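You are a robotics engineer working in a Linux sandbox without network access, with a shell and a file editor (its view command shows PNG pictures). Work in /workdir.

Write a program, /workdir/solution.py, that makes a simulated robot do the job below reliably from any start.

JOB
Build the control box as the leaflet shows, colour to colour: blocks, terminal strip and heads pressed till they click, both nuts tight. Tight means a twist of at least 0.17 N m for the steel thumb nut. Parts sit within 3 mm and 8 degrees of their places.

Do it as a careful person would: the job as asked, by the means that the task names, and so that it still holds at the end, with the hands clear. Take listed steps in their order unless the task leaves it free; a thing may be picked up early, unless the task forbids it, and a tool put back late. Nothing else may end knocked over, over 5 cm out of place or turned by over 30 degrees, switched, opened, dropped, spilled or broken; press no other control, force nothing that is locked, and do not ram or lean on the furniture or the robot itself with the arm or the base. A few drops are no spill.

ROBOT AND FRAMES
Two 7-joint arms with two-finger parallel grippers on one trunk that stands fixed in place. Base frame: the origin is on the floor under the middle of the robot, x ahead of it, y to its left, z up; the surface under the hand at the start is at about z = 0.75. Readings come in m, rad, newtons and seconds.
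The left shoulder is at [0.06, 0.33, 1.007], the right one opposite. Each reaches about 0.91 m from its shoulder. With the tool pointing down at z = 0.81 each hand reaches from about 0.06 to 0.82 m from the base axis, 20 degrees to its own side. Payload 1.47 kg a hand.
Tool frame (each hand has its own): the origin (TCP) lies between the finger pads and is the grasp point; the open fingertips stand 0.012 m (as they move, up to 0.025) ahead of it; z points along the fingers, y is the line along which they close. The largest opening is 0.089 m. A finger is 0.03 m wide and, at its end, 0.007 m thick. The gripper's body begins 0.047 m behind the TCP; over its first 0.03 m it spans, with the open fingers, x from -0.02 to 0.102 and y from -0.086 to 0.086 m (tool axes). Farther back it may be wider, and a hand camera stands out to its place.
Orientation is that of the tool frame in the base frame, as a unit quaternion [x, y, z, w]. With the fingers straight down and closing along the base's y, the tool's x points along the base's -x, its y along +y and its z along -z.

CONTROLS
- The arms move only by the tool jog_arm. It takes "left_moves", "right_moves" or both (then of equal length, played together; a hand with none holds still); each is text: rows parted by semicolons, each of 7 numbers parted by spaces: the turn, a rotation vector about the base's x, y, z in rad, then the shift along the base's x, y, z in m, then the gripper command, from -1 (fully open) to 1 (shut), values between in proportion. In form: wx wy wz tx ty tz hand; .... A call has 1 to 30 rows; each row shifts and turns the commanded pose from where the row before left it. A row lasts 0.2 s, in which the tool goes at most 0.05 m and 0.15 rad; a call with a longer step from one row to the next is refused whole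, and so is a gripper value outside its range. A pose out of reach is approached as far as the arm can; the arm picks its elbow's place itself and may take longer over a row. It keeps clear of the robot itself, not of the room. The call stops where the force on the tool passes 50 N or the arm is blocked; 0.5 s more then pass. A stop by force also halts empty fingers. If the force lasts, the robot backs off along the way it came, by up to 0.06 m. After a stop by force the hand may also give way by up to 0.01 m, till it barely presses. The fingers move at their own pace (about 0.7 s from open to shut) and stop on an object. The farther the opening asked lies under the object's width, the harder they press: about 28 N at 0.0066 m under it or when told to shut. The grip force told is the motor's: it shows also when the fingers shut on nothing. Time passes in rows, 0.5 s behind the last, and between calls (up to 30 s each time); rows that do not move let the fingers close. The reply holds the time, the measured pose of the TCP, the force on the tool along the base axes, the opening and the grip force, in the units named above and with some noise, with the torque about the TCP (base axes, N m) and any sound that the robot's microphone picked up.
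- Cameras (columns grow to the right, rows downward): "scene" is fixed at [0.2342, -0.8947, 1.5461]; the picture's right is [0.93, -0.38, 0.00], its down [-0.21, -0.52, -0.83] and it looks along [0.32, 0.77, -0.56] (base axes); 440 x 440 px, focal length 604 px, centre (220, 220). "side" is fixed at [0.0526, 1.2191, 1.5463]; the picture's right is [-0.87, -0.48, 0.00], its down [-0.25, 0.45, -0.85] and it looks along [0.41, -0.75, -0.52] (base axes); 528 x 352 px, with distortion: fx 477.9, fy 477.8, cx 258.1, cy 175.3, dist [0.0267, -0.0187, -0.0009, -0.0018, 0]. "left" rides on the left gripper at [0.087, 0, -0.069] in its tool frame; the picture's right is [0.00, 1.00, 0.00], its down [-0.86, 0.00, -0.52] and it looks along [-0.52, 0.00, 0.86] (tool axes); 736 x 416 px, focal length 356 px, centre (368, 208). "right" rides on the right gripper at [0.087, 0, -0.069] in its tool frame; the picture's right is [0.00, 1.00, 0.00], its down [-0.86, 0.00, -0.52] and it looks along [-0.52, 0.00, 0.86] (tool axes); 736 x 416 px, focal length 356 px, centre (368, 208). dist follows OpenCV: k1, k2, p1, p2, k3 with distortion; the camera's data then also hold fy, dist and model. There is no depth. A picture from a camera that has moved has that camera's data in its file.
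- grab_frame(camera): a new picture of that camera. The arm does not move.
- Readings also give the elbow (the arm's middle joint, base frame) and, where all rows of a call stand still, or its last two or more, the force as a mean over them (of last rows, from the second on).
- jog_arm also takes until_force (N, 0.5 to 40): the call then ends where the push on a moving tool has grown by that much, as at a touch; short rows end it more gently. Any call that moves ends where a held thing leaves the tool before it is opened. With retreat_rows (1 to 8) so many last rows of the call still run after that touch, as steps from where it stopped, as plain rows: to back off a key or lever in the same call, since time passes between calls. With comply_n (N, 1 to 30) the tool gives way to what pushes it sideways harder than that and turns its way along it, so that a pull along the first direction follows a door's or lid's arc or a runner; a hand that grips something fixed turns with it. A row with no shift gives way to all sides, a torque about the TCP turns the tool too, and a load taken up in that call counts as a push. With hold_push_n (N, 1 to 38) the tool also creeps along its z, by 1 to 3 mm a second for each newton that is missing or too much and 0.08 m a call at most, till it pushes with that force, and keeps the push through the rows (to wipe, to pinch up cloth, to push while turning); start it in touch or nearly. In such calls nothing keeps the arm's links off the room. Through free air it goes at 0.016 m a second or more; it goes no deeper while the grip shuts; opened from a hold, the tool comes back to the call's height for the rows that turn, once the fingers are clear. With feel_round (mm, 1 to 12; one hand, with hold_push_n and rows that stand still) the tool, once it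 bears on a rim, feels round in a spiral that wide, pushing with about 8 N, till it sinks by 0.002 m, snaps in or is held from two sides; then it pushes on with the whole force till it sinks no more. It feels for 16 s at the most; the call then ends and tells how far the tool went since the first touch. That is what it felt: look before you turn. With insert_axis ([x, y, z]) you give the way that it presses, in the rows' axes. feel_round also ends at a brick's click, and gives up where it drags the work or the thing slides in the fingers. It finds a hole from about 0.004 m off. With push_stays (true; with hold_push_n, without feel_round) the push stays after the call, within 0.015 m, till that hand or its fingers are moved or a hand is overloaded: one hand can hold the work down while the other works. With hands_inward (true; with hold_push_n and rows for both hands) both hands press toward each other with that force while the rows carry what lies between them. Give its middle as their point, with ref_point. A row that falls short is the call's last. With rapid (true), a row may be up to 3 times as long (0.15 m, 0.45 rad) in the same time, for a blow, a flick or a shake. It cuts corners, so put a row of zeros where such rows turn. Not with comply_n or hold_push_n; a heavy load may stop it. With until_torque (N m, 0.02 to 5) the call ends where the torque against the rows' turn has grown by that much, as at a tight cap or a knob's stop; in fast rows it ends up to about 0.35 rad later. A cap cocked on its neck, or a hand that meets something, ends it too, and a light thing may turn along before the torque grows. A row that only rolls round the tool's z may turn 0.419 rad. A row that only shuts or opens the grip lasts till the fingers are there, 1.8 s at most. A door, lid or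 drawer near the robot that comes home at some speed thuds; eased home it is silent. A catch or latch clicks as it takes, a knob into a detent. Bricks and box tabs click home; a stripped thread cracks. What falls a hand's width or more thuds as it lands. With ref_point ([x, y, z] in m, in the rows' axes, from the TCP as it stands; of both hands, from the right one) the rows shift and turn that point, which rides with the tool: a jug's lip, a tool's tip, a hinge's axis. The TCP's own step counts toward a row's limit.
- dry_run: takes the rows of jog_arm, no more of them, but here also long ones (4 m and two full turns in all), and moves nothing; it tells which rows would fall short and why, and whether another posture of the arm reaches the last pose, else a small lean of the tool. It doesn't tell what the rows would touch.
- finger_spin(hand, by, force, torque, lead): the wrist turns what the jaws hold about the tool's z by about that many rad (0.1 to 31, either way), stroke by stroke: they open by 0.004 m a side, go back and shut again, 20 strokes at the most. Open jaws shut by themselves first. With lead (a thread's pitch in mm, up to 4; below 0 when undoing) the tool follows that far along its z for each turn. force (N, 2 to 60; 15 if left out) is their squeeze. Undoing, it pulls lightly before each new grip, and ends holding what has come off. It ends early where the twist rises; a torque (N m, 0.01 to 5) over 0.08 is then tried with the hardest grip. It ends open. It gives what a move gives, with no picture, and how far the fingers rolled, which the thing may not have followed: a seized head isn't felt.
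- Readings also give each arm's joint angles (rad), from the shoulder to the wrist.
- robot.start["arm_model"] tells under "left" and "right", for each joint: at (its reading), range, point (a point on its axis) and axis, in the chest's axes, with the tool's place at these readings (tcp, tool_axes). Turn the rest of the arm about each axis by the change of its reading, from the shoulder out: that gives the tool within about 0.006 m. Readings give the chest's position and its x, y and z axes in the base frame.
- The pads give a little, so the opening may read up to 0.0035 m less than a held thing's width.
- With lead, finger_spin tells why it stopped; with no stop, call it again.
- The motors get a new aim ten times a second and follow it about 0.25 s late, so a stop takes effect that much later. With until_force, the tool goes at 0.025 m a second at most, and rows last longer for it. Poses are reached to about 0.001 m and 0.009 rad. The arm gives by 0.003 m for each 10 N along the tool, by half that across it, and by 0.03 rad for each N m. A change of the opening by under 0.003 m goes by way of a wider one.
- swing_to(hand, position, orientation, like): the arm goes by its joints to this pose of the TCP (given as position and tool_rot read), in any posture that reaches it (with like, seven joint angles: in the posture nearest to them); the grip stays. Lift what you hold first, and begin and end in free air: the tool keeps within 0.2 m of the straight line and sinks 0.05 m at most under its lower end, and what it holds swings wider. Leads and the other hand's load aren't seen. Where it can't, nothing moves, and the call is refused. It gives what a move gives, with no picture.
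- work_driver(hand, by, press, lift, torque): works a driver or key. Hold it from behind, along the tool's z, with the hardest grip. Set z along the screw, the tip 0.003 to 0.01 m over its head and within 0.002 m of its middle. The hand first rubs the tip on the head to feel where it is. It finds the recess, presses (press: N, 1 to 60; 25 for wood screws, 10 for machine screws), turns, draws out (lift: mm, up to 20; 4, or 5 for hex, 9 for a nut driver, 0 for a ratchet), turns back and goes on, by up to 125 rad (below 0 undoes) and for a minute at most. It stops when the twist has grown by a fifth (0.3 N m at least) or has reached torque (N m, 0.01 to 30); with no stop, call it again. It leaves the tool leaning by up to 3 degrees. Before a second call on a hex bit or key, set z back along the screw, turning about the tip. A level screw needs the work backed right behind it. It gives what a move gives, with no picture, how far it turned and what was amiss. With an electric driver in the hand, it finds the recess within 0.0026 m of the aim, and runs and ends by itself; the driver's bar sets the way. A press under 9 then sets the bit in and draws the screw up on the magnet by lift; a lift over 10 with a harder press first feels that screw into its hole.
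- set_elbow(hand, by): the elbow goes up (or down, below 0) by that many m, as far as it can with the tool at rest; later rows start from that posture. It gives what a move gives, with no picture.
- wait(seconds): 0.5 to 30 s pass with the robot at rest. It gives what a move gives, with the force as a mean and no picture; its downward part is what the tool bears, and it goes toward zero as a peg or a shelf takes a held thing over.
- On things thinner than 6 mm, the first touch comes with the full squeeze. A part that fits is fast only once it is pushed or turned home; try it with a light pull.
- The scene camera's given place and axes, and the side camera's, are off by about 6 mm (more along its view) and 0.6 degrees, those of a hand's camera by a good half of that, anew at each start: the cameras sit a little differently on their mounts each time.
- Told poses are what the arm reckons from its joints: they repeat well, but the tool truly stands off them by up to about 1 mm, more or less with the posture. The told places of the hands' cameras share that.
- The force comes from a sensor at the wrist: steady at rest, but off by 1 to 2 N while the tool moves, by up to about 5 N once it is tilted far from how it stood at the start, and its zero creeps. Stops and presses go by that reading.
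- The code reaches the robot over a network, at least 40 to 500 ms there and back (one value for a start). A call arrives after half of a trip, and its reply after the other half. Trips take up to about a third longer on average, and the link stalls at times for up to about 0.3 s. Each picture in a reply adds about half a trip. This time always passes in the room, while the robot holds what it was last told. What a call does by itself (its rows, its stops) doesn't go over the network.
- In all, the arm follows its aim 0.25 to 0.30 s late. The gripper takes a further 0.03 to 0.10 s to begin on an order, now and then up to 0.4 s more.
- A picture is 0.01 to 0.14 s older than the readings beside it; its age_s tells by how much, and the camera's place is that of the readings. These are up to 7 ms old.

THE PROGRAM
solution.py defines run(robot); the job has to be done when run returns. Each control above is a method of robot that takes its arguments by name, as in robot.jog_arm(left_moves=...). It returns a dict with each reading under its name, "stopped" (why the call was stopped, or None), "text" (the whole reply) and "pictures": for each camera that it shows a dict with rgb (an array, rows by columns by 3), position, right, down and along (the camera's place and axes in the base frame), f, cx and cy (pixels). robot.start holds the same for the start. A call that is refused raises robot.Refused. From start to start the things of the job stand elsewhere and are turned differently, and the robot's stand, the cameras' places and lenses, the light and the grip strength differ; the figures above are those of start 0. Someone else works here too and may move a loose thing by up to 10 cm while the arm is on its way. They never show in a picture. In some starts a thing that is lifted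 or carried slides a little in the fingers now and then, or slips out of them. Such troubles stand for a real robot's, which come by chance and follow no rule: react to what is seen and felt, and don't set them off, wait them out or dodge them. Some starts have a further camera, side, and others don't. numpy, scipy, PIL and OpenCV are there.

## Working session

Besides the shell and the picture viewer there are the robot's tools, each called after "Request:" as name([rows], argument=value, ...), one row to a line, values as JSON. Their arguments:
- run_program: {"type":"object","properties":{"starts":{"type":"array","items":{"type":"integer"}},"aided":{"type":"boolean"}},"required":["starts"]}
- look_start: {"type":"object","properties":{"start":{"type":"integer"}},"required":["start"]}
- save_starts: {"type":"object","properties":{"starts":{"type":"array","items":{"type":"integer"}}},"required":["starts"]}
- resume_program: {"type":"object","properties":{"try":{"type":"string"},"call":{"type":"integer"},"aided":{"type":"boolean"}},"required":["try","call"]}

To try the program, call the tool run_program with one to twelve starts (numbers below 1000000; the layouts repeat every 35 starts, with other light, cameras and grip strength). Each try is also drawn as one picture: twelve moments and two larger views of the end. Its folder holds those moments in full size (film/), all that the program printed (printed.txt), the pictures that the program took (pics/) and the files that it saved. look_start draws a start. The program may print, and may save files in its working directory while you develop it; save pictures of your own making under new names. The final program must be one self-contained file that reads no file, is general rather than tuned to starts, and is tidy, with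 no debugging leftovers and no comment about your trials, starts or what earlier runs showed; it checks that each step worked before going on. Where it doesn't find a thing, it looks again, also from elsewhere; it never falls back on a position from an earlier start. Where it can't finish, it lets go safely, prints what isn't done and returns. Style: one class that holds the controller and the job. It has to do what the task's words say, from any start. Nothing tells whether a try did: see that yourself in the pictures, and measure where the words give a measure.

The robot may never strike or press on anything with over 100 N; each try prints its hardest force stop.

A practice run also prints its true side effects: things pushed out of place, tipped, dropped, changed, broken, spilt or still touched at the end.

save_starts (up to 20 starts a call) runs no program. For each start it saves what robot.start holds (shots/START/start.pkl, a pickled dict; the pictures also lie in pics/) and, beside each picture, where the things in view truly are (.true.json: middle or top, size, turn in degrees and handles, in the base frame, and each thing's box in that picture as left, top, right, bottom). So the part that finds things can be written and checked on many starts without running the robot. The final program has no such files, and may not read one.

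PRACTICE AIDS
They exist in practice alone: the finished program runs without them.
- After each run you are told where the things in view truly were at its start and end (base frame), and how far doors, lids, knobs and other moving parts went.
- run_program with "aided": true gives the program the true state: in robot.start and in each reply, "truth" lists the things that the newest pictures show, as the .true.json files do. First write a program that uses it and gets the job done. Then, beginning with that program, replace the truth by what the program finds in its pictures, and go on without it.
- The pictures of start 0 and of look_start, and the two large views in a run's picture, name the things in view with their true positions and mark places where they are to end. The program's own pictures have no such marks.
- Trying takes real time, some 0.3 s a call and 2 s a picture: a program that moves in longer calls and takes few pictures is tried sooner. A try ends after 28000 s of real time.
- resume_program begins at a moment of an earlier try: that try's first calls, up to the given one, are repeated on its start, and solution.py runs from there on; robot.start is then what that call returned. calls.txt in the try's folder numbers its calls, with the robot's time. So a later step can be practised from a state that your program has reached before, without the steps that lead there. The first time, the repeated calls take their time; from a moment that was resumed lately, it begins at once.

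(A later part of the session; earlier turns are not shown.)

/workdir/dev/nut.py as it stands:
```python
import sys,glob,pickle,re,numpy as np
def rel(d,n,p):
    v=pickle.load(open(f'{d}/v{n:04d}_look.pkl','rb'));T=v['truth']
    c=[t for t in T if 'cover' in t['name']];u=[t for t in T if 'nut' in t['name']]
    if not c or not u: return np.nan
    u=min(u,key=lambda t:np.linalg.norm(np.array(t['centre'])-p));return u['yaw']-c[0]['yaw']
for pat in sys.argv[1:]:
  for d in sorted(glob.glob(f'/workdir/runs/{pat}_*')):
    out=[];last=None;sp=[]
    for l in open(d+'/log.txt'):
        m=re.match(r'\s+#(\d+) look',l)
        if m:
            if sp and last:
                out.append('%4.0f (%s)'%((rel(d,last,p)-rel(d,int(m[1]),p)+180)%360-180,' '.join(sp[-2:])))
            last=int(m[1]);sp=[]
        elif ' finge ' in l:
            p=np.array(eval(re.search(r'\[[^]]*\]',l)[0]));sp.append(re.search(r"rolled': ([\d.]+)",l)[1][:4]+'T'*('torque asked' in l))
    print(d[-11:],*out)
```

```bash
cd /workdir && cat src/f_job.py
```

```text
# ---------------------------------------------------------------- the job

SURVEYS = [[(x, 0.45) for x in (0.36, 0.49, 0.62, 0.75)] + [(x, 0.15) for x in (0.75, 0.62, 0.49, 0.36)],
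           [(x, y) for y in (0.55, 0.3, 0.05) for x in (0.32, 0.45, 0.58, 0.71)]]
SURVEY_GAPS = (0.045, 0.015, 0.089, 0.005, 0.075, 0.01, 0.06, 0.025)
NUDGES = MM * np.array([(0, 0), (0, 0), (1.3, 0), (-1.3, 0), (0, 1.3), (0, -1.3), (2.5, 0), (-2.5, 0)])
SEEN_WELL = 0.55
RELEASE = 7 * MM
QUARTER, DEAD_END = 5, 40           # the costs of a quarter turn still to be made, and of having no way on
NUT_WIDTH = 2 * NUT.high[0]
NUT_LEAD = MM / (2 * np.pi)         # for each radian
SPIN = 0.8                          # a stroke that keeps wide open jaws clear of the necks
TWISTS = (0.27, 0.24, 0.21, 0.19)   # each is over the 0.17 N m asked for; a weak grip slips at the first ones
SPARE_STROKES = 2                   # they make up for the noise of the torque reading


class BoxBuilder:
    """Works with one hand at a time. A step that goes wrong raises RuntimeError and is tried again."""

    def __init__(self, robot):
        self.robot = robot
        self.reading = robot.start
        self.hand = HANDS[0]
        self.openings = dict.fromkeys(HANDS, OPEN)
        self.mounts = dict.fromkeys(HANDS, CAMERA)
        self.dazzled = dict.fromkeys(HANDS, False)
        self.things = []
        self.mat = self.furniture = self.last_view = None
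        self.anchor = None              # the part by which the box is seen: the base, later the cover
        self.held = self.grip = None    # the part in the fingers, and its pose in the tool's frame
        self.misses = []                # tool poses at which a grasp has failed
        self.clicked = False
        self.forethought = 0

    # ------------------------------------------------------------ state

    @property
    def tool(self):
        pose = shift(*self.reading[f"{self.hand}_position"])
        pose[:3, :3] = Rotation.from_quat(self.reading[f"{self.hand}_tool_rot"]).as_matrix()
        return pose

    @property
    def gap(self):
        return self.reading[f"{self.hand}_finger_gap"]

    @property
    def joints(self):
        return self.reading[f"{self.hand}_joint angles"]

    @property
    def wound(self):
        """The wrist's last joint, counted in the sense in which a nut goes down."""
        return -SIDES[self.hand] * self.joints[6]

    @property
    def box(self):
        return self.anchor.pose @ inverse(self.anchor.seat)

    def standing(self, but=None):
        return [thing for thing in self.things if thing is not but and thing is not self.held and not thing.lost]

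    def open_steps(self):
        return [(kind, seat) for kind, seat in STEPS if not any(thing.seat is seat for thing in self.things)]

    def lies_flat(self, thing):
        """Whether a part rests squarely on the bench, or on its seat."""
        floor = TABLE + (0 if thing.seat is None else thing.seat[2, 3])
        return abs(thing.pose[2, :3]).max() > 0.996 and abs(bottom_of(thing.kind, thing.pose) - floor) < 0.004

    def bodies(self, view, but):
        """What may hide a part in a view."""
        bodies = [(thing.kind.mesh, thing.pose) for thing in self.standing(but) if apart(thing.pose, view.tool) < 0.35]
        return bodies + ([(self.held.kind.mesh, view.tool @ self.grip)] if self.held and self.held is not but else [])

    def set_pose(self, thing, pose):
        thing.pose, thing.lost = pose, False
        if thing is self.anchor:
            box = self.box
            for other in self.things:
                if other.seat is not None:
                    other.pose = box @ other.seat

    # ------------------------------------------------------------ moving

    def jog(self, poses, **options):
        """Plays one row for each tool pose, and tells why it stopped early, if it did."""
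        command = np.clip(1 - 2 * self.openings[self.hand] / OPEN, -1, 1)
        rows = [" ".join(f"{value:.5f}" for value in (*step_between(a, b), command))
                for a, b in zip([self.tool] + poses, poses)]
        gap = self.gap
        for first in range(0, len(rows), 30):
            self.reading = self.robot.jog_arm(**{f"{self.hand}_moves": ";".join(rows[first:first + 30])}, **options)
            self.clicked |= "snap" in self.reading.get("heard", "")
            if self.held and self.gap < min(gap - 0.003, 0.009):
                self.held.lost = True
                name, self.held = self.held.kind.name, None
                raise RuntimeError(f"the {name} slipped out of the fingers")
            if self.reading["stopped"]:
                break
        return self.reading["stopped"]

    def follow(self, poses):
        stopped = self.jog(poses + poses[-1:])
        if stopped:
            raise RuntimeError(stopped)

    def move(self, goal):
        self.follow(between(self.hand, self.tool, goal))

    def lower(self, goal, force, step=2 * MM):
        """Goes straight to the goal, or till it meets that force; tells whether it did meet it."""
        way = step_between(self.tool, goal)
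        rows = int(min(np.linalg.norm(way[3:]) / step, 28)) + 1
        return bool(self.jog([stepped(self.tool, way * (row + 1) / rows) for row in range(rows)], until_force=force))

    def close_in(self, goal):
        """Comes to just over the goal in steps, each of which makes up for the joints' play in the last."""
        for height in (0.008, 0.005, 0.003):
            self.move(raised(goal, height))
            if height < 0.008 and apart(self.tool @ self.grip, goal @ self.grip) < 0.3 * MM:
                break

    def wiggle(self):
        """Circles a little under a light push, so that a part slips off a chamfer."""
        circle = [shift(1.2 * MM * np.cos(angle), 1.2 * MM * np.sin(angle), -0.35 * MM * angle) @ self.tool
                  for angle in np.arange(1, 13) * np.pi / 4]
        self.jog(circle + [raised(self.tool, -3.5 * MM)], until_force=12)

    def set_fingers(self, opening):
        self.openings[self.hand] = opening
        self.jog([self.tool] * 2)

    def let_go(self):
        self.set_pose(self.held, self.tool @ self.grip)
        self.held = None
        self.set_fingers(min(self.gap + RELEASE, OPEN))

    def overhead(self, tool):
        """The tool pose, raised till the hand and its load pass over all that is near or may be moved near."""
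        gap = max(self.gap, self.openings[self.hand])
        lowest, span = underside(tool, gap).min(), 0.17
        if self.held:
            lowest = min(lowest, bottom_of(self.held.kind, tool @ self.grip))
            span = max(span, self.held.kind.high[0] + 0.11)
        others = [thing for thing in self.things if thing is not self.held]
        points = np.concatenate([carry(thing.pose, thing.kind.cloud) for thing in others])
        near = np.linalg.norm(points[:, :2] - tool[:2, 3], axis=1) < span
        tool = raised(tool, max(0, points[near, 2].max(initial=TABLE + 0.04) + 0.015 - lowest))
        return drawn_in(self.hand, tool, 2 * MM - reach_left(self.hand, tool))

    def room_for(self, tool):
        """How far the hand and its load stay from the furniture at a tool pose."""
        points = self.furniture[np.linalg.norm(self.furniture - tool[:3, 3], axis=1) < 0.35]
        room = clearances(self.hand, tool, max(self.gap, self.openings[self.hand]), points).min(initial=1)
        if self.held:
            outside = abs(carry(inverse(tool @ self.grip), points)) - self.held.kind.high
            room = min(room, outside.max(1).min(initial=1))
        return room

    def travel(self, goal):
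        """Goes up, across and round the furniture to a pose over the goal."""
        ends = self.overhead(self.tool), self.overhead(goal)
        enough = min(0.03, *map(self.room_for, ends)) - 3 * MM
        routes = []
        for by in (0, 0.06, 0.12, 0.2, 0.3):
            corners = [self.tool, drawn_in(self.hand, self.tool, by), drawn_in(self.hand, goal, by), goal]
            route = [ends[0]] + [self.overhead(pose) for pose in through(self.hand, corners)]
            unreachable = sum(reach_left(self.hand, pose) < 0 for pose in route)
            routes.append((min(enough, *map(self.room_for, route)) - 0.01 * unreachable, route))
            if routes[-1][0] >= enough:
                break
        route = max(routes, key=lambda item: item[0])[1]
        self.follow(through(self.hand, [self.tool] + route))

    def swing(self, outward, distance=0.45):
        """Takes the plain elbow-up posture, high over the bench."""
        position = SHOULDERS[self.hand] + [distance * np.cos(outward), distance * np.sin(outward), 0.07]
        goal = tool_at(position, outward)
        if self.furniture is None:
            self.move(raised(self.tool, max(0, position[2] - self.tool[2, 3])))
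        else:
            self.travel(goal)
        self.reading = self.robot.swing_to(hand=self.hand, position=position.tolist(),
                                           orientation=Rotation.from_matrix(goal[:3, :3]).as_quat().tolist(),
                                           like=[float(-SIDES[self.hand] * outward), 0, 0, 1.8, 0, 1.4, 0])

    def park(self):
        self.swing(0.9 * SIDES[self.hand])

    def reluctance(self, hand):
        """The cost of using a hand: a little for a change of hands, more for an overexposed camera."""
        return 0.1 * (hand != self.hand) + 1.0 * self.dazzled[hand]

    def use(self, hand):
        if hand != self.hand:
            self.park()
            self.hand = hand
        elif abs(self.joints[2]) > 1.1:
            self.swing(bearing(hand, self.tool[:3, 3]), 0.52)

    # ------------------------------------------------------------ looking

    def look(self):
        self.reading = self.robot.wait(seconds=0.5)
        picture = self.robot.grab_frame(camera=self.hand)["pictures"][self.hand]
        self.last_view = make_view(picture, self.tool[:3, 3], self.gap, self.mounts[self.hand])
        return self.last_view

    def survey(self, places):
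        """Pictures straight down on the whole bench; they also tell how the cameras sit, and how well they see."""
        views = []
        for self.hand in HANDS:
            own = []
            for index, (x, y) in enumerate(places):
                self.openings[self.hand] = SURVEY_GAPS[index % len(SURVEY_GAPS)]
                self.move(tool_at((x, y * SIDES[self.hand], TABLE + 0.33), 0, 0.54))
                own.append(self.look())
            self.mounts[self.hand] = fit_mount(own)
            self.dazzled[self.hand] = np.median([view.glare for view in own]) > 0.25
            for view in own:
                view.pose = view.tool @ self.mounts[self.hand]
            self.park()
            views += own
        return views

    def take_stock(self):
        for self.hand in HANDS:
            self.park()
        views = []
        for places in SURVEYS:
            views += self.survey(places)
            self.things = find_kit(views)
            if len(self.things) == len(STEPS) + 1:
                break
        self.anchor = next((thing for thing in self.things if thing.kind is BASE), None)
        if not self.anchor:
            raise RuntimeError("the base is nowhere to be seen")
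        self.anchor.seat = np.eye(4)
        self.mat = mat_cells(views, self.things)
        self.furniture = furniture_cloud(self.mat)

    def strays(self, view, thing, within):
        """Sightings of a part's kind, standing as it did, on the mat where no other part is known to be."""
        others = [other for other in self.standing(thing) if other.seat is None or thing is not self.anchor]
        on_mat, height = CELLS[self.mat][:, :2], 0 if thing.seat is None else thing.seat[2, 3]
        return [fit for fit in sightings(view, thing.kind, [(o.kind.mesh, o.pose) for o in others], TABLE + height)
                if apart(fit.pose, thing.pose) < within and not any(overlapping(fit, other) for other in others)
                and abs(on_mat - fit.pose[:2, 3]).max(1).min() < CELL]

    def locate(self, view, thing):
        """Measures a part where it was, else looks for it nearby; tells whether it was seen."""
        if self.seats_entered(thing) and self.found_seated(lenient(view), thing):
            return True
        height = TABLE + (0 if thing.seat is None else thing.seat[2, 3])
        plain = tilt(thing.pose) < 0.08 and abs(thing.pose[2, 3] - height) < 0.004
        where = level(thing.pose, height) if plain else thing.pose, self.bodies(view, thing)
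        fit = fit_pose(view, thing.kind, *where)
        if 0.3 < fit.support < 0.7 and apart(fit.pose, thing.pose) < 0.004:
            fit.support = max(fit.support, 0.9 * fit_pose(lenient(view), thing.kind, *where).support)
        if fit.support < 0.7 and plain:
            moved = [other for other in self.strays(view, thing, 0.16) if other.seen > 30]
            fit = max([fit] + [other for other in moved if other.support > 0.62], key=lambda fit: fit.support)
        seen = fit.support > SEEN_WELL and fit.seen > 20
        if seen:
            self.set_pose(thing, fit.pose)
        return seen

    def check_surroundings(self, view, target):
        """Measures a part and its neighbours; tells whether that part is still where it was."""
        before = target and target.pose
        if target and not self.locate(view, target):
            self.search(target)
            return False
        for thing in self.standing(target):
            if (thing.seat is None or thing is self.anchor) and apart(thing.pose, view.tool) < 0.25:
                self.locate(view, thing)
        return not target or apart(target.pose, before) < 0.007 and abs(target.pose - before).max() < 0.1

    def view_point(self, point, distance, earlier=()):
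        """Takes a picture of a point with either hand: in plain sight, and from another side than the earlier ones."""
        def cost(option):
            hand, tool = option
            camera = (tool @ CAMERA)[:3, 3]
            if effort(hand, tool) == np.inf or clearances(hand, tool, OPEN, around).min() < 0.025:
                return np.inf
            sight = unit(camera - point)
            along = (around - point) @ sight
            hidden = (np.linalg.norm(around - point - np.outer(along, sight), axis=1) < 0.01) & (along > 0)
            alike = max([sight @ unit(view.pose[:3, 3] - point) for view in earlier] + [0.7])
            return 0.3 * effort(hand, tool) + 5 * self.reluctance(hand) + 1.0 * hidden.any() + 8 * alike

        around = np.concatenate([self.furniture] + [carry(thing.pose, thing.kind.cloud) for thing in self.standing()])
        tools = [tool_at((0, 0, 0), yaw, lean)
                 for yaw in np.arange(12) * np.pi / 6 for lean in (-0.2, 0, 0.3, 0.54, 0.8, 1.1)]
        options = [(hand, shift(*point - carry(tool @ CAMERA, UP * (distance + extra))) @ tool)
                   for hand in HANDS for tool in tools for extra in (0, 0.07)]
        hand, tool = min(options, key=cost)
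< truncated lines 301-548 >
...R else None], 1.5 * here + 25)
        return goals

    def base_goals(self):
        """Places for the base where every seat is in reach, best of both hands."""
        far = ndimage.distance_transform_edt(self.mat | (np.cumsum(self.mat, axis=0) <= 20)) * CELL
        goals, away = [], np.linalg.norm(CELLS[..., :2] - self.box[:2, 3], axis=2)
        for yaw in np.arange(36) * np.pi / 18:
            costs = 2 * away + 0.3 * abs(wrap(yaw - heading(self.box)))
            for offset in np.outer((-0.1, 0, 0.14), (np.cos(yaw), np.sin(yaw))):
                costs = costs + np.choose(sum(within_reach(hand, offset) * 1 for hand in HANDS), (np.inf, 0.6, 0))
                costs[ndimage.shift(far, -offset / CELL, order=0) < 0.12] = np.inf
            goals += self.bench_goals(self.anchor, [turn(z=yaw)], costs)
        return goals

    # ------------------------------------------------------------ handling

    def close_on(self, plan):
        """Goes down round a part and shuts the fingers; tells whether they stopped at its width."""
        thing, tool = plan.thing, plan.thing.pose @ plan.hold
        over_it = carry(thing.pose, thing.kind.hull)[:, 2].max() + 0.003 - underside(tool, plan.opening)[0]
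        for height in (over_it, 0):
            if self.lower(raised(tool, height), 5, 4 * MM) and self.tool[2, 3] > tool[2, 3] + 1.5 * MM:
                return False
        self.set_fingers(0)
        return abs(self.gap - plan.width) < (0.0045 if self.lies_flat(thing) else 0.008)

    def pick(self, plan):
        """Takes a part as planned; tells whether it did, or found the bench changed."""
        thing, tool = plan.thing, plan.thing.pose @ plan.hold
        self.use(plan.hand)
        self.move(self.overhead(self.tool))
        self.openings[self.hand] = plan.opening
        looks_past = tool[2, 0] < -0.3
        self.travel(tool_at(thing.pose[:3, 3], heading(tool) + np.pi) if looks_past else tool)
        in_place = self.check_surroundings(self.look(), thing)
        if not in_place or not self.is_clear(thing.pose @ plan.hold, plan.opening, thing):
            return False
        if looks_past:
            self.travel(thing.pose @ plan.hold)
        if not self.close_on(plan):
            self.set_fingers(plan.opening)
            self.misses.append(tool)
            thing.lost = True
            raise RuntimeError(f"the fingers did not get hold of the {thing.kind.name}")
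        self.held, self.grip = thing, squared(thing.kind, inverse(self.tool) @ thing.pose)
        self.clicked = False
        return True

    def release_pose(self, goals):
        release = self.plan_release(self.hand, self.held, self.grip, self.gap, goals)
        if release.cost == np.inf or release.blocker:
            raise RuntimeError(f"there is no way to let go of the {self.held.kind.name} as it is held")
        return release.goal

    def put_down(self):
        """Sets the held part on a free place of the bench; one that was or is tipped has to be found anew."""
        thing = self.held
        tipped = tilt(thing.pose) > 0.1
        for _ in range(3):
            thing.pose = self.tool @ self.grip
            goal = self.release_pose(self.stopover_goals(thing))
            self.travel(goal @ inverse(self.grip))
            view = self.look()
            measured = self.measure_grip(view)
            self.check_surroundings(view, None)
            taken = any(overlapping(Record(kind=thing.kind, pose=goal), other, 1.0) for other in self.standing())
            if not taken and self.is_clear(goal @ inverse(self.grip), self.gap + RELEASE, thing):
                break
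        self.travel(goal @ inverse(self.grip))
        if not self.lower(raised(goal @ inverse(self.grip), 0.006), 4, 4 * MM):
            self.lower(raised(goal @ inverse(self.grip), -0.006), 2.5, MM)
        self.let_go()
        self.set_pose(thing, raised(thing.pose, TABLE - bottom_of(thing.kind, thing.pose)))
        thing.lost = tipped or not measured or tilt(thing.pose) > 0.07

    def make_way(self, plan):
        """Carries out a plan that ends on the bench, or first moves what is in its way."""
        for _ in range(3):
            if plan.cost < np.inf and plan.blocker:
                plan = self.plan_stopover(plan.blocker)
        if plan.cost == np.inf or plan.blocker:
            raise RuntimeError("no hand can get at the part")
        if self.pick(plan):
            self.put_down()

    def insert(self, seat):
        """Brings the held part over its seat and lowers it in, trying again if it lands on a rim."""
        def aim(height):
            return raised(self.box @ place @ inverse(self.grip), height)

        def feasible():
            upright = lean_of(aim(0)) < self.seat_goals(kind, seat)[0].most_lean
            return upright and reach_left(self.hand, aim(entry + 0.012)) > 2 * MM

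        def goes_in(force):
            self.lower(raised(self.tool, aim(-2 * MM)[2, 3] - self.tool[2, 3]), force)
            falls_home = entry > 0.018
            return self.tool[2, 3] < aim((9 if falls_home else 2.5) * MM)[2, 3]

        kind, settled = self.held.kind, False
        entry = kind.entry - kind.short
        for nudge in NUDGES:
            for _ in range(0 if settled else 4):
                place = inverse(self.box) @ self.release_pose(self.seat_goals(kind, seat))
                self.travel(self.vantage(aim(0), seat))
                if self.check_surroundings(self.look_at_load(), self.anchor) and feasible():
                    break
            if not settled:
                self.travel(aim(entry))
            self.move(aim(entry + 0.012))
            view = lenient(self.look_at_load())
            fit = fit_pose(view, self.anchor.kind, self.anchor.pose, self.bodies(view, self.anchor), KNOWN, (5, 3, 2))
            settled = feasible() and (fit.support > 0.45 or fit.seen < 40)
            if settled:
                self.set_pose(self.anchor, fit.pose)
                self.close_in(shift(*self.tool[:2, :2] @ nudge) @ aim(entry))
                if goes_in(3):
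                    return
                self.wiggle()
                if goes_in(8):
                    return
                self.move(raised(self.tool, aim(entry + 0.006)[2, 3] - self.tool[2, 3]))
        raise RuntimeError(f"the {kind.name} does not go into its place")

    def press_home(self):
        """Presses the held part ever harder till it clicks; tells whether it did."""
        for force in (14, 19, 24, 30):
            if not self.clicked:
                self.lower(raised(self.tool, -0.022), force, MM)
        return self.clicked

    def roll(self, by, **options):
        rows = int(abs(by) / 0.4) + 1
        return self.jog([self.tool @ turn(z=by * (row + 1) / rows) for row in range(rows)], **options)

    def turn_back(self, height, wound):
        """Opens the jaws just enough to clear both the nut and the necks, and sets them for the next stroke."""
        self.set_fingers(NUT_WIDTH + RELEASE)
        self.lower(raised(self.tool, height - self.tool[2, 3]), 4)
        self.roll(wound - self.wound)

    def run_down(self, depth):
        """Spins the nut between the fingers down its stud by that much, or till it resists."""
        left, goal = depth / NUT_LEAD, self.tool[2, 3] - depth
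        while left > 0.1:
            by = np.clip(2.2 - self.wound, 0, min(left, 2.75))
            if self.roll(by, until_torque=0.15):
                return
            left -= by
            self.turn_back(goal + left * NUT_LEAD, -1.4)
            self.set_fingers(NUT_WIDTH - 3 * MM)
            if not -2 * MM < self.gap - NUT_WIDTH < 3 * MM:
                raise RuntimeError("the fingers lost the nut")

    def spin(self, seat, torque):
        """Turns the nut on in a deep hold across the box; tells whether the twist rose to that torque."""
        across = self.wound + heading(self.tool) - heading(self.box) - SPIN / 2
        self.turn_back((self.box @ seat)[2, 3] + 3 * MM + tip_of(NUT_WIDTH), (across + 2) % np.pi - 2)
        self.reading = self.robot.finger_spin(hand=self.hand, by=SPIN, force=15, torque=torque)
        self.openings[self.hand] = NUT_WIDTH + 0.012
        if abs(self.gap - self.openings[self.hand]) > 0.008:
            raise RuntimeError("the fingers lost the nut")
        return "torque asked" in (self.reading["stopped"] or "")

    def tighten(self, seat, fresh):
        """Spins the held nut most of the way down its stud, and then brings it to its torque."""
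        nut, self.held = self.held, None
        nut.pose, nut.lost = self.tool @ self.grip, True
        height = NUT.short if fresh else min(NUT.short, (nut.pose - self.box @ seat)[2, 3])
        self.run_down(height - 0.4 * MM)
        for _ in range(40):
            if self.spin(seat, 0.15) and any(self.spin(seat, torque) for torque in TWISTS):
                for _ in range(SPARE_STROKES):
                    self.spin(seat, TWISTS[0])
                return
        raise RuntimeError("the nut does not get tight")

    def fasten(self, seat, fresh=True):
        """Makes the held part fast on its seat and lets go. One that is not freshly set there may be fast already."""
        thing = self.held
        if thing.kind is NUT:
            return self.tighten(seat, fresh)
        silent = thing.kind.clicks and not self.press_home()
        self.let_go()
        if silent and fresh:
            thing.lost = True
            raise RuntimeError(f"the {thing.kind.name} did not click")

    def confirm(self, thing, seat):
        """Checks in a picture, from other places if need be, that a part sits in its place."""
        above = self.overhead(self.tool)
        for offset in ((0, 0), (0, 0.04), (-0.04, -0.04)):
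            self.travel(shift(*above[:2, :2] @ offset) @ above)
            view = lenient(self.look())
            if thing.kind is not COVER:
                self.locate(view, self.anchor)
            place = self.box @ seat
            fit = fit_pose(view, thing.kind, place, self.bodies(view, thing), SEATED)
            if (fit.support > 0.5 and apart(fit.pose, place) < (6 if thing.kind is COVER else 3) * MM
                    and abs(fit.pose - place)[2, 3] < 3 * MM
                    and tilt(fit.pose) < min(0.14, 3 * MM / thing.kind.high[0])):
                thing.pose, thing.seat, thing.lost = place, seat, False
                if thing.kind is COVER:
                    self.anchor = thing
                return
        thing.lost = True
        raise RuntimeError(f"the {thing.kind.name} does not sit in its place")

    def seats_entered(self, thing):
        """The seat in which a loose part stands, as it may after a fall; most often there is none."""
        def entered(offset):
            return (apart(offset, np.eye(4)) < 3.5 * MM and -0.01 < offset[2, 3] < highest and tilt(offset) < 0.15
                    and (thing.kind.ways == ROUND or np.cos(thing.kind.ways * heading(offset)) > 0.9))

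        highest = thing.kind.entry - MM if thing.kind.clicks or thing.kind is NUT else 3 * MM
        return [seat for kind, seat in self.open_steps()
                if kind is thing.kind and entered(inverse(self.box @ seat) @ thing.pose)]

    def finish_entered(self, thing, seat):
        if thing.kind.clicks or thing.kind is NUT:
            plan = self.plan(thing, self.seat_goals(thing.kind, seat))
            if plan.cost == np.inf or plan.blocker:
                return self.make_way(plan)
            if not self.pick(plan):
                return None
            self.fasten(seat, fresh=False)
        return self.confirm(thing, seat)

    def bring(self, parts, kind, seat):
        """Fits the handiest of these parts, or moves it or what is in its way a stage on."""
        goals = self.seat_goals(kind, seat)
        plans = [self.plan(thing, goals if thing.kind is kind and self.lies_flat(thing) else []) for thing in parts]
        plan = min(plans, key=cost_of)
        if plan.cost > 4:
            stopover = min(map(self.plan_stopover, parts), key=cost_of)
            if stopover.cost + 2.5 < plan.cost or plan.cost == np.inf:
                return self.make_way(stopover)
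        if plan.blocker:
            return self.make_way(plan)
        if self.pick(plan):
            self.insert(seat)
            self.fasten(seat)
            self.confirm(plan.thing, seat)

    def fit_part(self, kind, seat):
        """Makes one move toward getting a part of this kind on the seat; tells whether one is there."""
        for thing in self.things:
            if thing.lost:
                self.search(thing)
        loose = [thing for thing in self.things if thing.seat is None]
        own = [thing for thing in loose if thing.kind is kind]
        entered = [(thing, place) for thing in own for place in self.seats_entered(thing)]
        on_box = [thing for thing in loose if overlapping(thing, Record(kind=kind, pose=self.box @ seat), 1.0)
                  or overlapping(thing, self.anchor) and not self.lies_flat(thing)]
        if not own:
            raise LookupError(f"no {kind.name} was found")
        if entered:
            self.finish_entered(*entered[0])
        else:
            self.bring(on_box or own, kind, seat)
        return any(thing.seat is seat for thing in self.things)

    def place_base(self):
        """Moves the base only if some seat on it is out of reach; tells whether all are in reach."""
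        if self.anchor.lost:
            self.search(self.anchor)
        if all(self.hands_for(kind, seat) for kind, seat in STEPS):
            return True
        return self.make_way(self.plan(self.anchor, self.base_goals()))

    def persist(self, step, *arguments):
        """Repeats a step till it tells that it is done."""
        reason = "it took too many moves"
        for _ in range(20):
            try:
                if self.held:
                    self.put_down()
                if step(*arguments):
                    return
            except (RuntimeError, self.robot.Refused) as setback:
                reason = setback
                print(f"Trying again, as {reason}.")
        raise RuntimeError(reason)

    def build(self):
        """Follows the leaflet. Whatever stops it, the hand lets go and is taken clear."""
        try:
            self.take_stock()
            self.persist(self.place_base)
            while self.open_steps():
                self.persist(self.fit_part, *self.open_steps()[0])
            print("The control box is built.")
        except Exception as reason:
            print(f"Stopped, as {reason}. Not done: {', '.join(kind.name for kind, _ in self.open_steps())}.")
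        try:
            if self.held:
                self.lower(raised(self.tool, TABLE - self.tool[2, 3]), 3)
                self.let_go()
            self.park()
        except (RuntimeError, self.robot.Refused) as reason:
            print(f"The hand could not be taken clear: {reason}.")


def run(robot):
    BoxBuilder(robot).build()
```

```bash
cd /workdir && export OMP_NUM_THREADS=1 OPENBLAS_NUM_THREADS=1 && python dev/nut.py 046; sed -n 298,552p src/f_job.py
```

```text
6_start1017   22 (0.15T 0.15T)   25 (0.15T 0.17T)
6_start1027  149 (0.01T 0.01T)   26 (0.80 0.17T)
6_start1038  146 (0.01T 0.01T)   21 (0.33T 0.33T)
6_start1042   23 (0.45T 0.80)   24 (0.31T 0.80)
6_start1054   22 (0.80 0.01T)   21 (0.80 0.80)
6_start1102   21 (0.01T 0.01T)   24 (0.80 0.80)
        options = [(hand, shift(*point - carry(tool @ CAMERA, UP * (distance + extra))) @ tool)
                   for hand in HANDS for tool in tools for extra in (0, 0.07)]
        hand, tool = min(options, key=cost)
        if cost((hand, tool)) == np.inf:
            return []
        self.use(hand)
        self.move(self.overhead(self.tool))
        self.openings[hand] = OPEN
        self.travel(tool)
        return [self.look()]

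    def examine(self, thing, view, patch):
        """Looks closely at a patch from three sides; tells whether it is the part."""
        line = np.array([on_level(view, middle_of(patch.outline), z) for z in TABLE + np.arange(0.005, 0.11, 0.01)])
        views = []
        for _ in range(3):
            views += self.view_point(patch.spot, 0.19 + 1.2 * thing.kind.high[0], views)
        others = [(other.kind.mesh, other.pose) for other in self.standing(thing)]
        seats = [raised(self.box @ seat, kind.short / 2) for kind, seat in self.open_steps() if kind is thing.kind]
        fit = fit_anyhow([(view, others) for view in (views + [view])[:3]], thing.kind, line, seats)
        if fit.support > SEEN_WELL:
            self.set_pose(thing, fit.pose)
        return fit.support > SEEN_WELL

    def leads(self, view, thing, dismissed):
        """The patches in a view that may be a lost part: over the mat, and not yet examined twice in vain."""
        others, on_mat = [(other.kind.mesh, other.pose) for other in self.standing(thing)], CELLS[self.mat]
        return [patch for patch in odd_patches(view, thing.kind, others)
                if abs(on_mat - patch.spot)[:, :2].max(1).min() < CELL
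                and sum(np.linalg.norm(patch.spot - spot) < 0.02 for spot in dismissed) < 2]

    def found_seated(self, view, thing):
        """Tells whether a loose part shows in one of its seats, which may hide most of it."""
        fits = [fit_pose(view, kind, raised(self.box @ seat, height), self.bodies(view, thing), SEATED, (6, 3, 2))
                for kind, seat in self.open_steps()[:3] if kind is thing.kind for height in (0, 3 * MM, 6 * MM)]
        fits = [fit for fit in fits if fit.support > 0.62 and fit.seen > 20]
        if fits:
            self.set_pose(thing, max(fits, key=lambda fit: fit.support).pose)
        return bool(fits)

    def search(self, thing):
        """Looks from several places, near ones first, for a part that was moved or has fallen."""
        thing.lost, dismissed = True, []
        here, there = self.tool[:2, 3], thing.pose[:2, 3]
        spots = list(np.linspace(here, there, int(apart(self.tool, thing.pose) / 0.12) + 1))
        spots += [spot + offset for spot in (here, there) for offset in ((-0.12, 0), (0, 0.14), (0.12, 0), (0, -0.14))]
        spots += [(x + 0.05, y * SIDES[hand]) for hand in HANDS for x, y in SURVEYS[1] if not self.held]
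        for x, y in spots:
            goal = tool_at((np.clip(x - 0.03, 0.28, 0.75), y, TABLE + 0.22), 0, 0.45)
            if not self.held:
                near = [hand for hand in HANDS if reach_left(hand, goal) > -0.08] or HANDS
                self.use(min(near, key=lambda hand: 2 * self.reluctance(hand) - reach_left(hand, goal)))
            self.move(self.overhead(raised(self.tool, max(0, TABLE + 0.18 - self.tool[2, 3]))))
            self.openings[self.hand] = 0 if self.held else OPEN
            self.travel(goal if self.room_for(goal) > 0.02 else raised(goal, 0.11))
            view = self.look()
            if self.held:
                fit = max(self.strays(view, thing, 0.3), key=lambda fit: fit.support, default=None)
                if fit and fit.support > 0.65:
                    return self.set_pose(thing, fit.pose)
                continue
            self.check_surroundings(view, None)
            if self.found_seated(view, thing):
                return None
            for lead in self.leads(view, thing, dismissed)[:2]:
                if self.examine(thing, view, lead):
                    return None
                dismissed.append(lead.spot)
        raise LookupError(f"the {thing.kind.name} is nowhere to be seen")

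    def measure_grip(self, view):
        """Measures how the held part sits: as it was gripped, or slid along the pads; tells whether it could."""
        def fit(sunk, swung, spread):
            guess = raised(pads @ turn(y=swung) @ inverse(pads) @ expected, -sunk * MM)
            return fit_pose(lenient(view), kind, guess, others, spread, (10, 5, 3, 2), level(pads, 0)[:3, :3])

        def merit(option):
            shading = likeness(view, [(kind.mesh, option.pose), view.fingers] + others, window)[1]
            slid = apart(option.pose, expected) + abs(option.pose - expected)[2, 3]
            swung = tilt(inverse(expected) @ option.pose)
            return option.support + shading - 28 * slid - 0.5 * swung + 0.08 * (option is best and in_place)

        kind, others, expected = self.held.kind, self.bodies(view, self.held), view.tool @ self.grip
        pads = view.tool @ shift(z=tip_of(self.gap) - 7 * MM)
        window = window_round(view, kind, carry(expected, UP * kind.high[2] / 2))
        best = fit(0, 0, GRIPPED)
        in_place = apart(best.pose, expected) < 1.2 * MM
        if not in_place or best.support < 0.78:
            slides = product((0, 3, 7, -3, -7), (0, 0.15, -0.15, 0.3, -0.3))
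            best = max([best] + [fit(sunk, swung, SLID) for sunk, swung in slides], key=merit)
        if best.support > 0.4:
            self.grip = inverse(view.tool) @ best.pose
        return best.support > 0.4

    def look_at_load(self):
        view = self.look()
        if not self.measure_grip(view):
            raise RuntimeError(f"the {self.held.kind.name} does not sit as it was gripped")
        return view

    def vantage(self, tool, seat):
        """A pose near the tool pose from which the held part leaves enough of the box in sight."""
        def cost(pose):
            if effort(self.hand, pose) == np.inf or self.room_for(pose) < 0.008:
                return np.inf
            view = Record(**{**vars(self.last_view), "tool": pose, "pose": pose @ self.mounts[self.hand]})
            bodies = [(self.anchor.kind.mesh, self.anchor.pose), (finger_mesh(self.gap), pose)]
            far_end = carry(self.box @ seat, (self.held.kind.high[0], 0, 0))
            return doubt(view, bodies + self.bodies(view, self.anchor), far_end) + 0.002 * apart(pose, tool)

        offsets = (0, 0), (-0.04, 0), (-0.09, 0), (0, 0.04), (0, -0.04), (0, 0.08), (0, -0.08)
        return min((self.overhead(shift(*(tool[:2, :2] @ offset)) @ tool) for offset in offsets), key=cost)

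    # ------------------------------------------------------------ planning

    def hindrance(self, hand, tool, gap, thing, slack=0.0):
        """The cost of what crowds the hand at a pose, and a loose part that is in its way, if any."""
        if min(underside(tool, gap)[1:].min() - TABLE - 0.004, reach_left(hand, raised(tool, 0.06))) + slack < 0:
            return np.inf, None
        points = self.furniture[np.linalg.norm(self.furniture - tool[:3, 3], axis=1) < 0.35]
        room = clearances(hand, tool, gap, points).min(initial=1) + slack
        cost, blocker = np.inf if room < 0.006 else 2 * max(0, 1 - room / 0.03), None
        for other in self.standing(thing):
            if cost < np.inf and apart(other.pose, tool) < other.kind.high[0] + 0.13 + 0.2 * lean_of(tool):
                room = clearances(hand, tool, gap, carry(other.pose, other.kind.cloud)).min() + slack
                cost += (1.5 if other.seat is None or thing.seat is None else 0.6) * np.clip(1 - room / 0.01, 0, 1) ** 2
                if other.seat is not None and room < (-2 * MM if self.held else 0):
                    cost = np.inf
                elif other.seat is None and room < 1.5 * MM:
                    cost, blocker = cost + 5 + 40 * other.kind.high[0], other
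        return cost, blocker

    def is_clear(self, tool, gap, thing):
        cost, blocker = self.hindrance(self.hand, tool, gap, thing, 1.5 * MM)
        return cost < np.inf and not blocker

    def plan_release(self, hand, thing, grip, width, goals):
        """The best of the goals at which a hand can let go of a part that it holds in this way."""
        options = []
        for goal in goals:
            tool = goal.pose @ inverse(grip)
            if lean_of(tool) <= goal.most_lean and abs(tool[2, 1]) < 0.2:
                fall = np.clip(TABLE + 0.0045 - underside(tool, width + RELEASE)[1:].min(), 0, 0.012)
                options.append((goal.cost + 1.5 * effort(hand, tool) + 400 * fall, raised(tool, fall), goal))
        best = Record(cost=np.inf)
        for least, tool, goal in sorted(options, key=lambda option: option[0]):
            if least >= best.cost:
                break
            cost, blocker = self.hindrance(hand, tool, width + RELEASE, thing)
            if least + cost < best.cost:
                cost += self.cost_onward(thing, goal)
            if least + cost < best.cost:
                best = Record(cost=least + cost, blocker=blocker, goal=tool @ grip)
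        return best

    def cost_onward(self, thing, goal):
        """How much harder than usual it is to take a part on from a goal; only so many goals are thought through."""
        quarters = quarters_of(goal.pose)
        if goal.onward is not None and self.forethought > 0:
            self.forethought -= 1
            pose, thing.pose = thing.pose, goal.pose
            cost = min(self.plan(thing, goal.onward).cost, DEAD_END)
            goal.extra = max(cost + 1 - QUARTER * quarters, 0) if quarters or cost == DEAD_END else 0
            thing.pose, goal.onward = pose, None
        return goal.extra if goal.onward is None else QUARTER * (quarters > 0)

    def plan(self, thing, goals, awkward=False):
        """The hand and the grasp that bring a part most easily to one of the goals."""
        options = [(grasp.cost + effort(hand, grasp.tool) + self.reluctance(hand)
                    + 2 * sum(resembles(grasp.tool, miss) for miss in self.misses), hand, grasp)
                   for grasp in grasps_of(thing, awkward) for hand in HANDS]
        best, releases, floor = Record(cost=np.inf, blocker=None), {}, min(map(cost_of, goals), default=np.inf)
        for least, hand, grasp in sorted(options, key=lambda option: option[0]):
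            for margin, extra in ((0.014, 0), (0.006, 0.5), (0.003, 1.5))[:2 + awkward]:
                key, opening = (hand, *grasp.grip.round(3).ravel()), min(grasp.span + margin, OPEN)
                if least + extra + (releases[key].cost if key in releases else floor) >= best.cost:
                    break
                cost, blocker = self.hindrance(hand, grasp.tool, opening, thing)
                cost += least + extra
                if cost + floor < best.cost and key not in releases:
                    releases[key] = self.plan_release(hand, thing, grasp.grip, grasp.width, goals)
                if key in releases and cost + releases[key].cost < best.cost:
                    best = Record(cost=cost + releases[key].cost, blocker=blocker or releases[key].blocker,
                                  thing=thing, hand=hand, hold=inverse(thing.pose) @ grasp.tool,
                                  width=grasp.width, opening=opening)
        return best

    def plan_stopover(self, thing):
        goals = self.stopover_goals(thing)
        plan = self.plan(thing, goals)
        return self.plan(thing, goals, awkward=True) if plan.cost == np.inf else plan

    def seat_goals(self, kind, seat):
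        """The poses in which a part is let go on the box. A nut is spun about the tool's own axis."""
        return [Record(pose=raised(self.box @ seat @ turn(z=2 * np.pi * way / kind.ways), kind.short), cost=0,
                       most_lean=0.07 if kind is NUT else 0.45 if self.held else 0.3, onward=None, extra=0)
                for way in range(kind.ways)]

    def hands_for(self, kind, seat):
        """The hands that can put a part on its seat with the tool upright."""
        part = Record(kind=kind, pose=np.eye(4), seat=seat)
        grasp = [grasp for grasp in grasps_of(part) if lean_of(grasp.tool) < 0.01][-1]
        goals = self.seat_goals(kind, seat)
        if kind is NUT and any(clearances(HANDS[0], goal.pose @ grasp.tool, 0.04, self.furniture).min() < 0.008
                               for goal in goals):
            return []
        return [hand for hand in HANDS if reach_left(hand, raised(goals[0].pose @ grasp.tool, 0.06)) > 0.004
                and self.plan_release(hand, part, grasp.grip, grasp.width, goals).cost < np.inf]

    def free_room(self, thing):
        """For each cell, how far it is from the edge of the mat and from all but this part."""
        others = [distance_from(other.kind, other.pose) for other in self.standing(thing)]
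        if thing is not self.anchor:
            others.append(distance_from(GLAND, self.box @ shift(0.14)))
        return np.min(others + [ndimage.distance_transform_edt(self.mat) * CELL - 0.01], axis=0)

    def bench_goals(self, thing, ways, costs, onward=None):
        """The best free places on the bench, one for each zone, for a part turned in any of these ways."""
        points, radius = spine(thing.kind, ways[0])
        room = self.free_room(thing)
        offsets = (points.mean(0) - points) / CELL
        spare = np.min([ndimage.shift(room, offset, order=0) for offset in offsets], axis=0) - radius
        costs = costs + np.where(spare > 0.006, 3 * np.clip(1 - spare / 0.05, 0, 1) ** 2, np.inf)
        goals, zones = [], np.unique(ZONES[costs < np.inf])
        for cell in ndimage.minimum_position(costs, ZONES, zones) if len(zones) else []:
            for way in ways:
                spot = CELLS[cell][:2] - spine(thing.kind, way)[0].mean(0)
                pose = shift(*spot, TABLE - bottom_of(thing.kind, way)) @ way
                goals.append(Record(pose=pose, cost=costs[cell], most_lean=1.15, onward=onward, extra=0))
        return goals

    def stopover_goals(self, thing):
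        """Places on the bench that bring a part on: within reach of the other hand, or nearer to upright."""
        if thing is self.anchor:
            return self.base_goals()
        seat = next(seat for kind, seat in self.open_steps() if kind is thing.kind)
        here, there = (np.linalg.norm(CELLS[..., :2] - pose[:2, 3], axis=2) for pose in (thing.pose, self.box @ seat))
        reach = np.any([within_reach(hand) for hand in self.hands_for(thing.kind, seat) or HANDS], axis=0)
        yaws = [turn(z=heading(self.box) + way * np.pi / 6) for way in range(12)]
        goals, onward, self.forethought = [], self.seat_goals(thing.kind, seat), 30
        for quarters in range(quarters_of(thing.pose) + 1):
            costs = np.where(reach, 1.5 * here + there + QUARTER * quarters, np.inf)
            if thing is not self.held and quarters == quarters_of(thing.pose) and self.lies_flat(thing):
                costs[here < 0.04] = np.inf
            ways = [yaw @ rest for yaw in yaws for rest in RESTS if quarters_of(rest) == quarters]
            groups = [[way] for way in ways] if thing.kind is COVER else [ways]
            onward = [goal for group in groups for goal in self.bench_goals(thing, group, costs, onward)]
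            goals += onward
        if thing is self.held or not self.lies_flat(thing):
            ways = [yaw @ shift(*-thing.pose[:3, 3]) @ thing.pose for yaw in yaws]
            goals += self.bench_goals(thing, ways[:1 if thing.kind is COVER else None], 1.5 * here + 25)
        return goals

    def base_goals(self):
        """Places for the base where every seat is in reach, best of both hands."""
```

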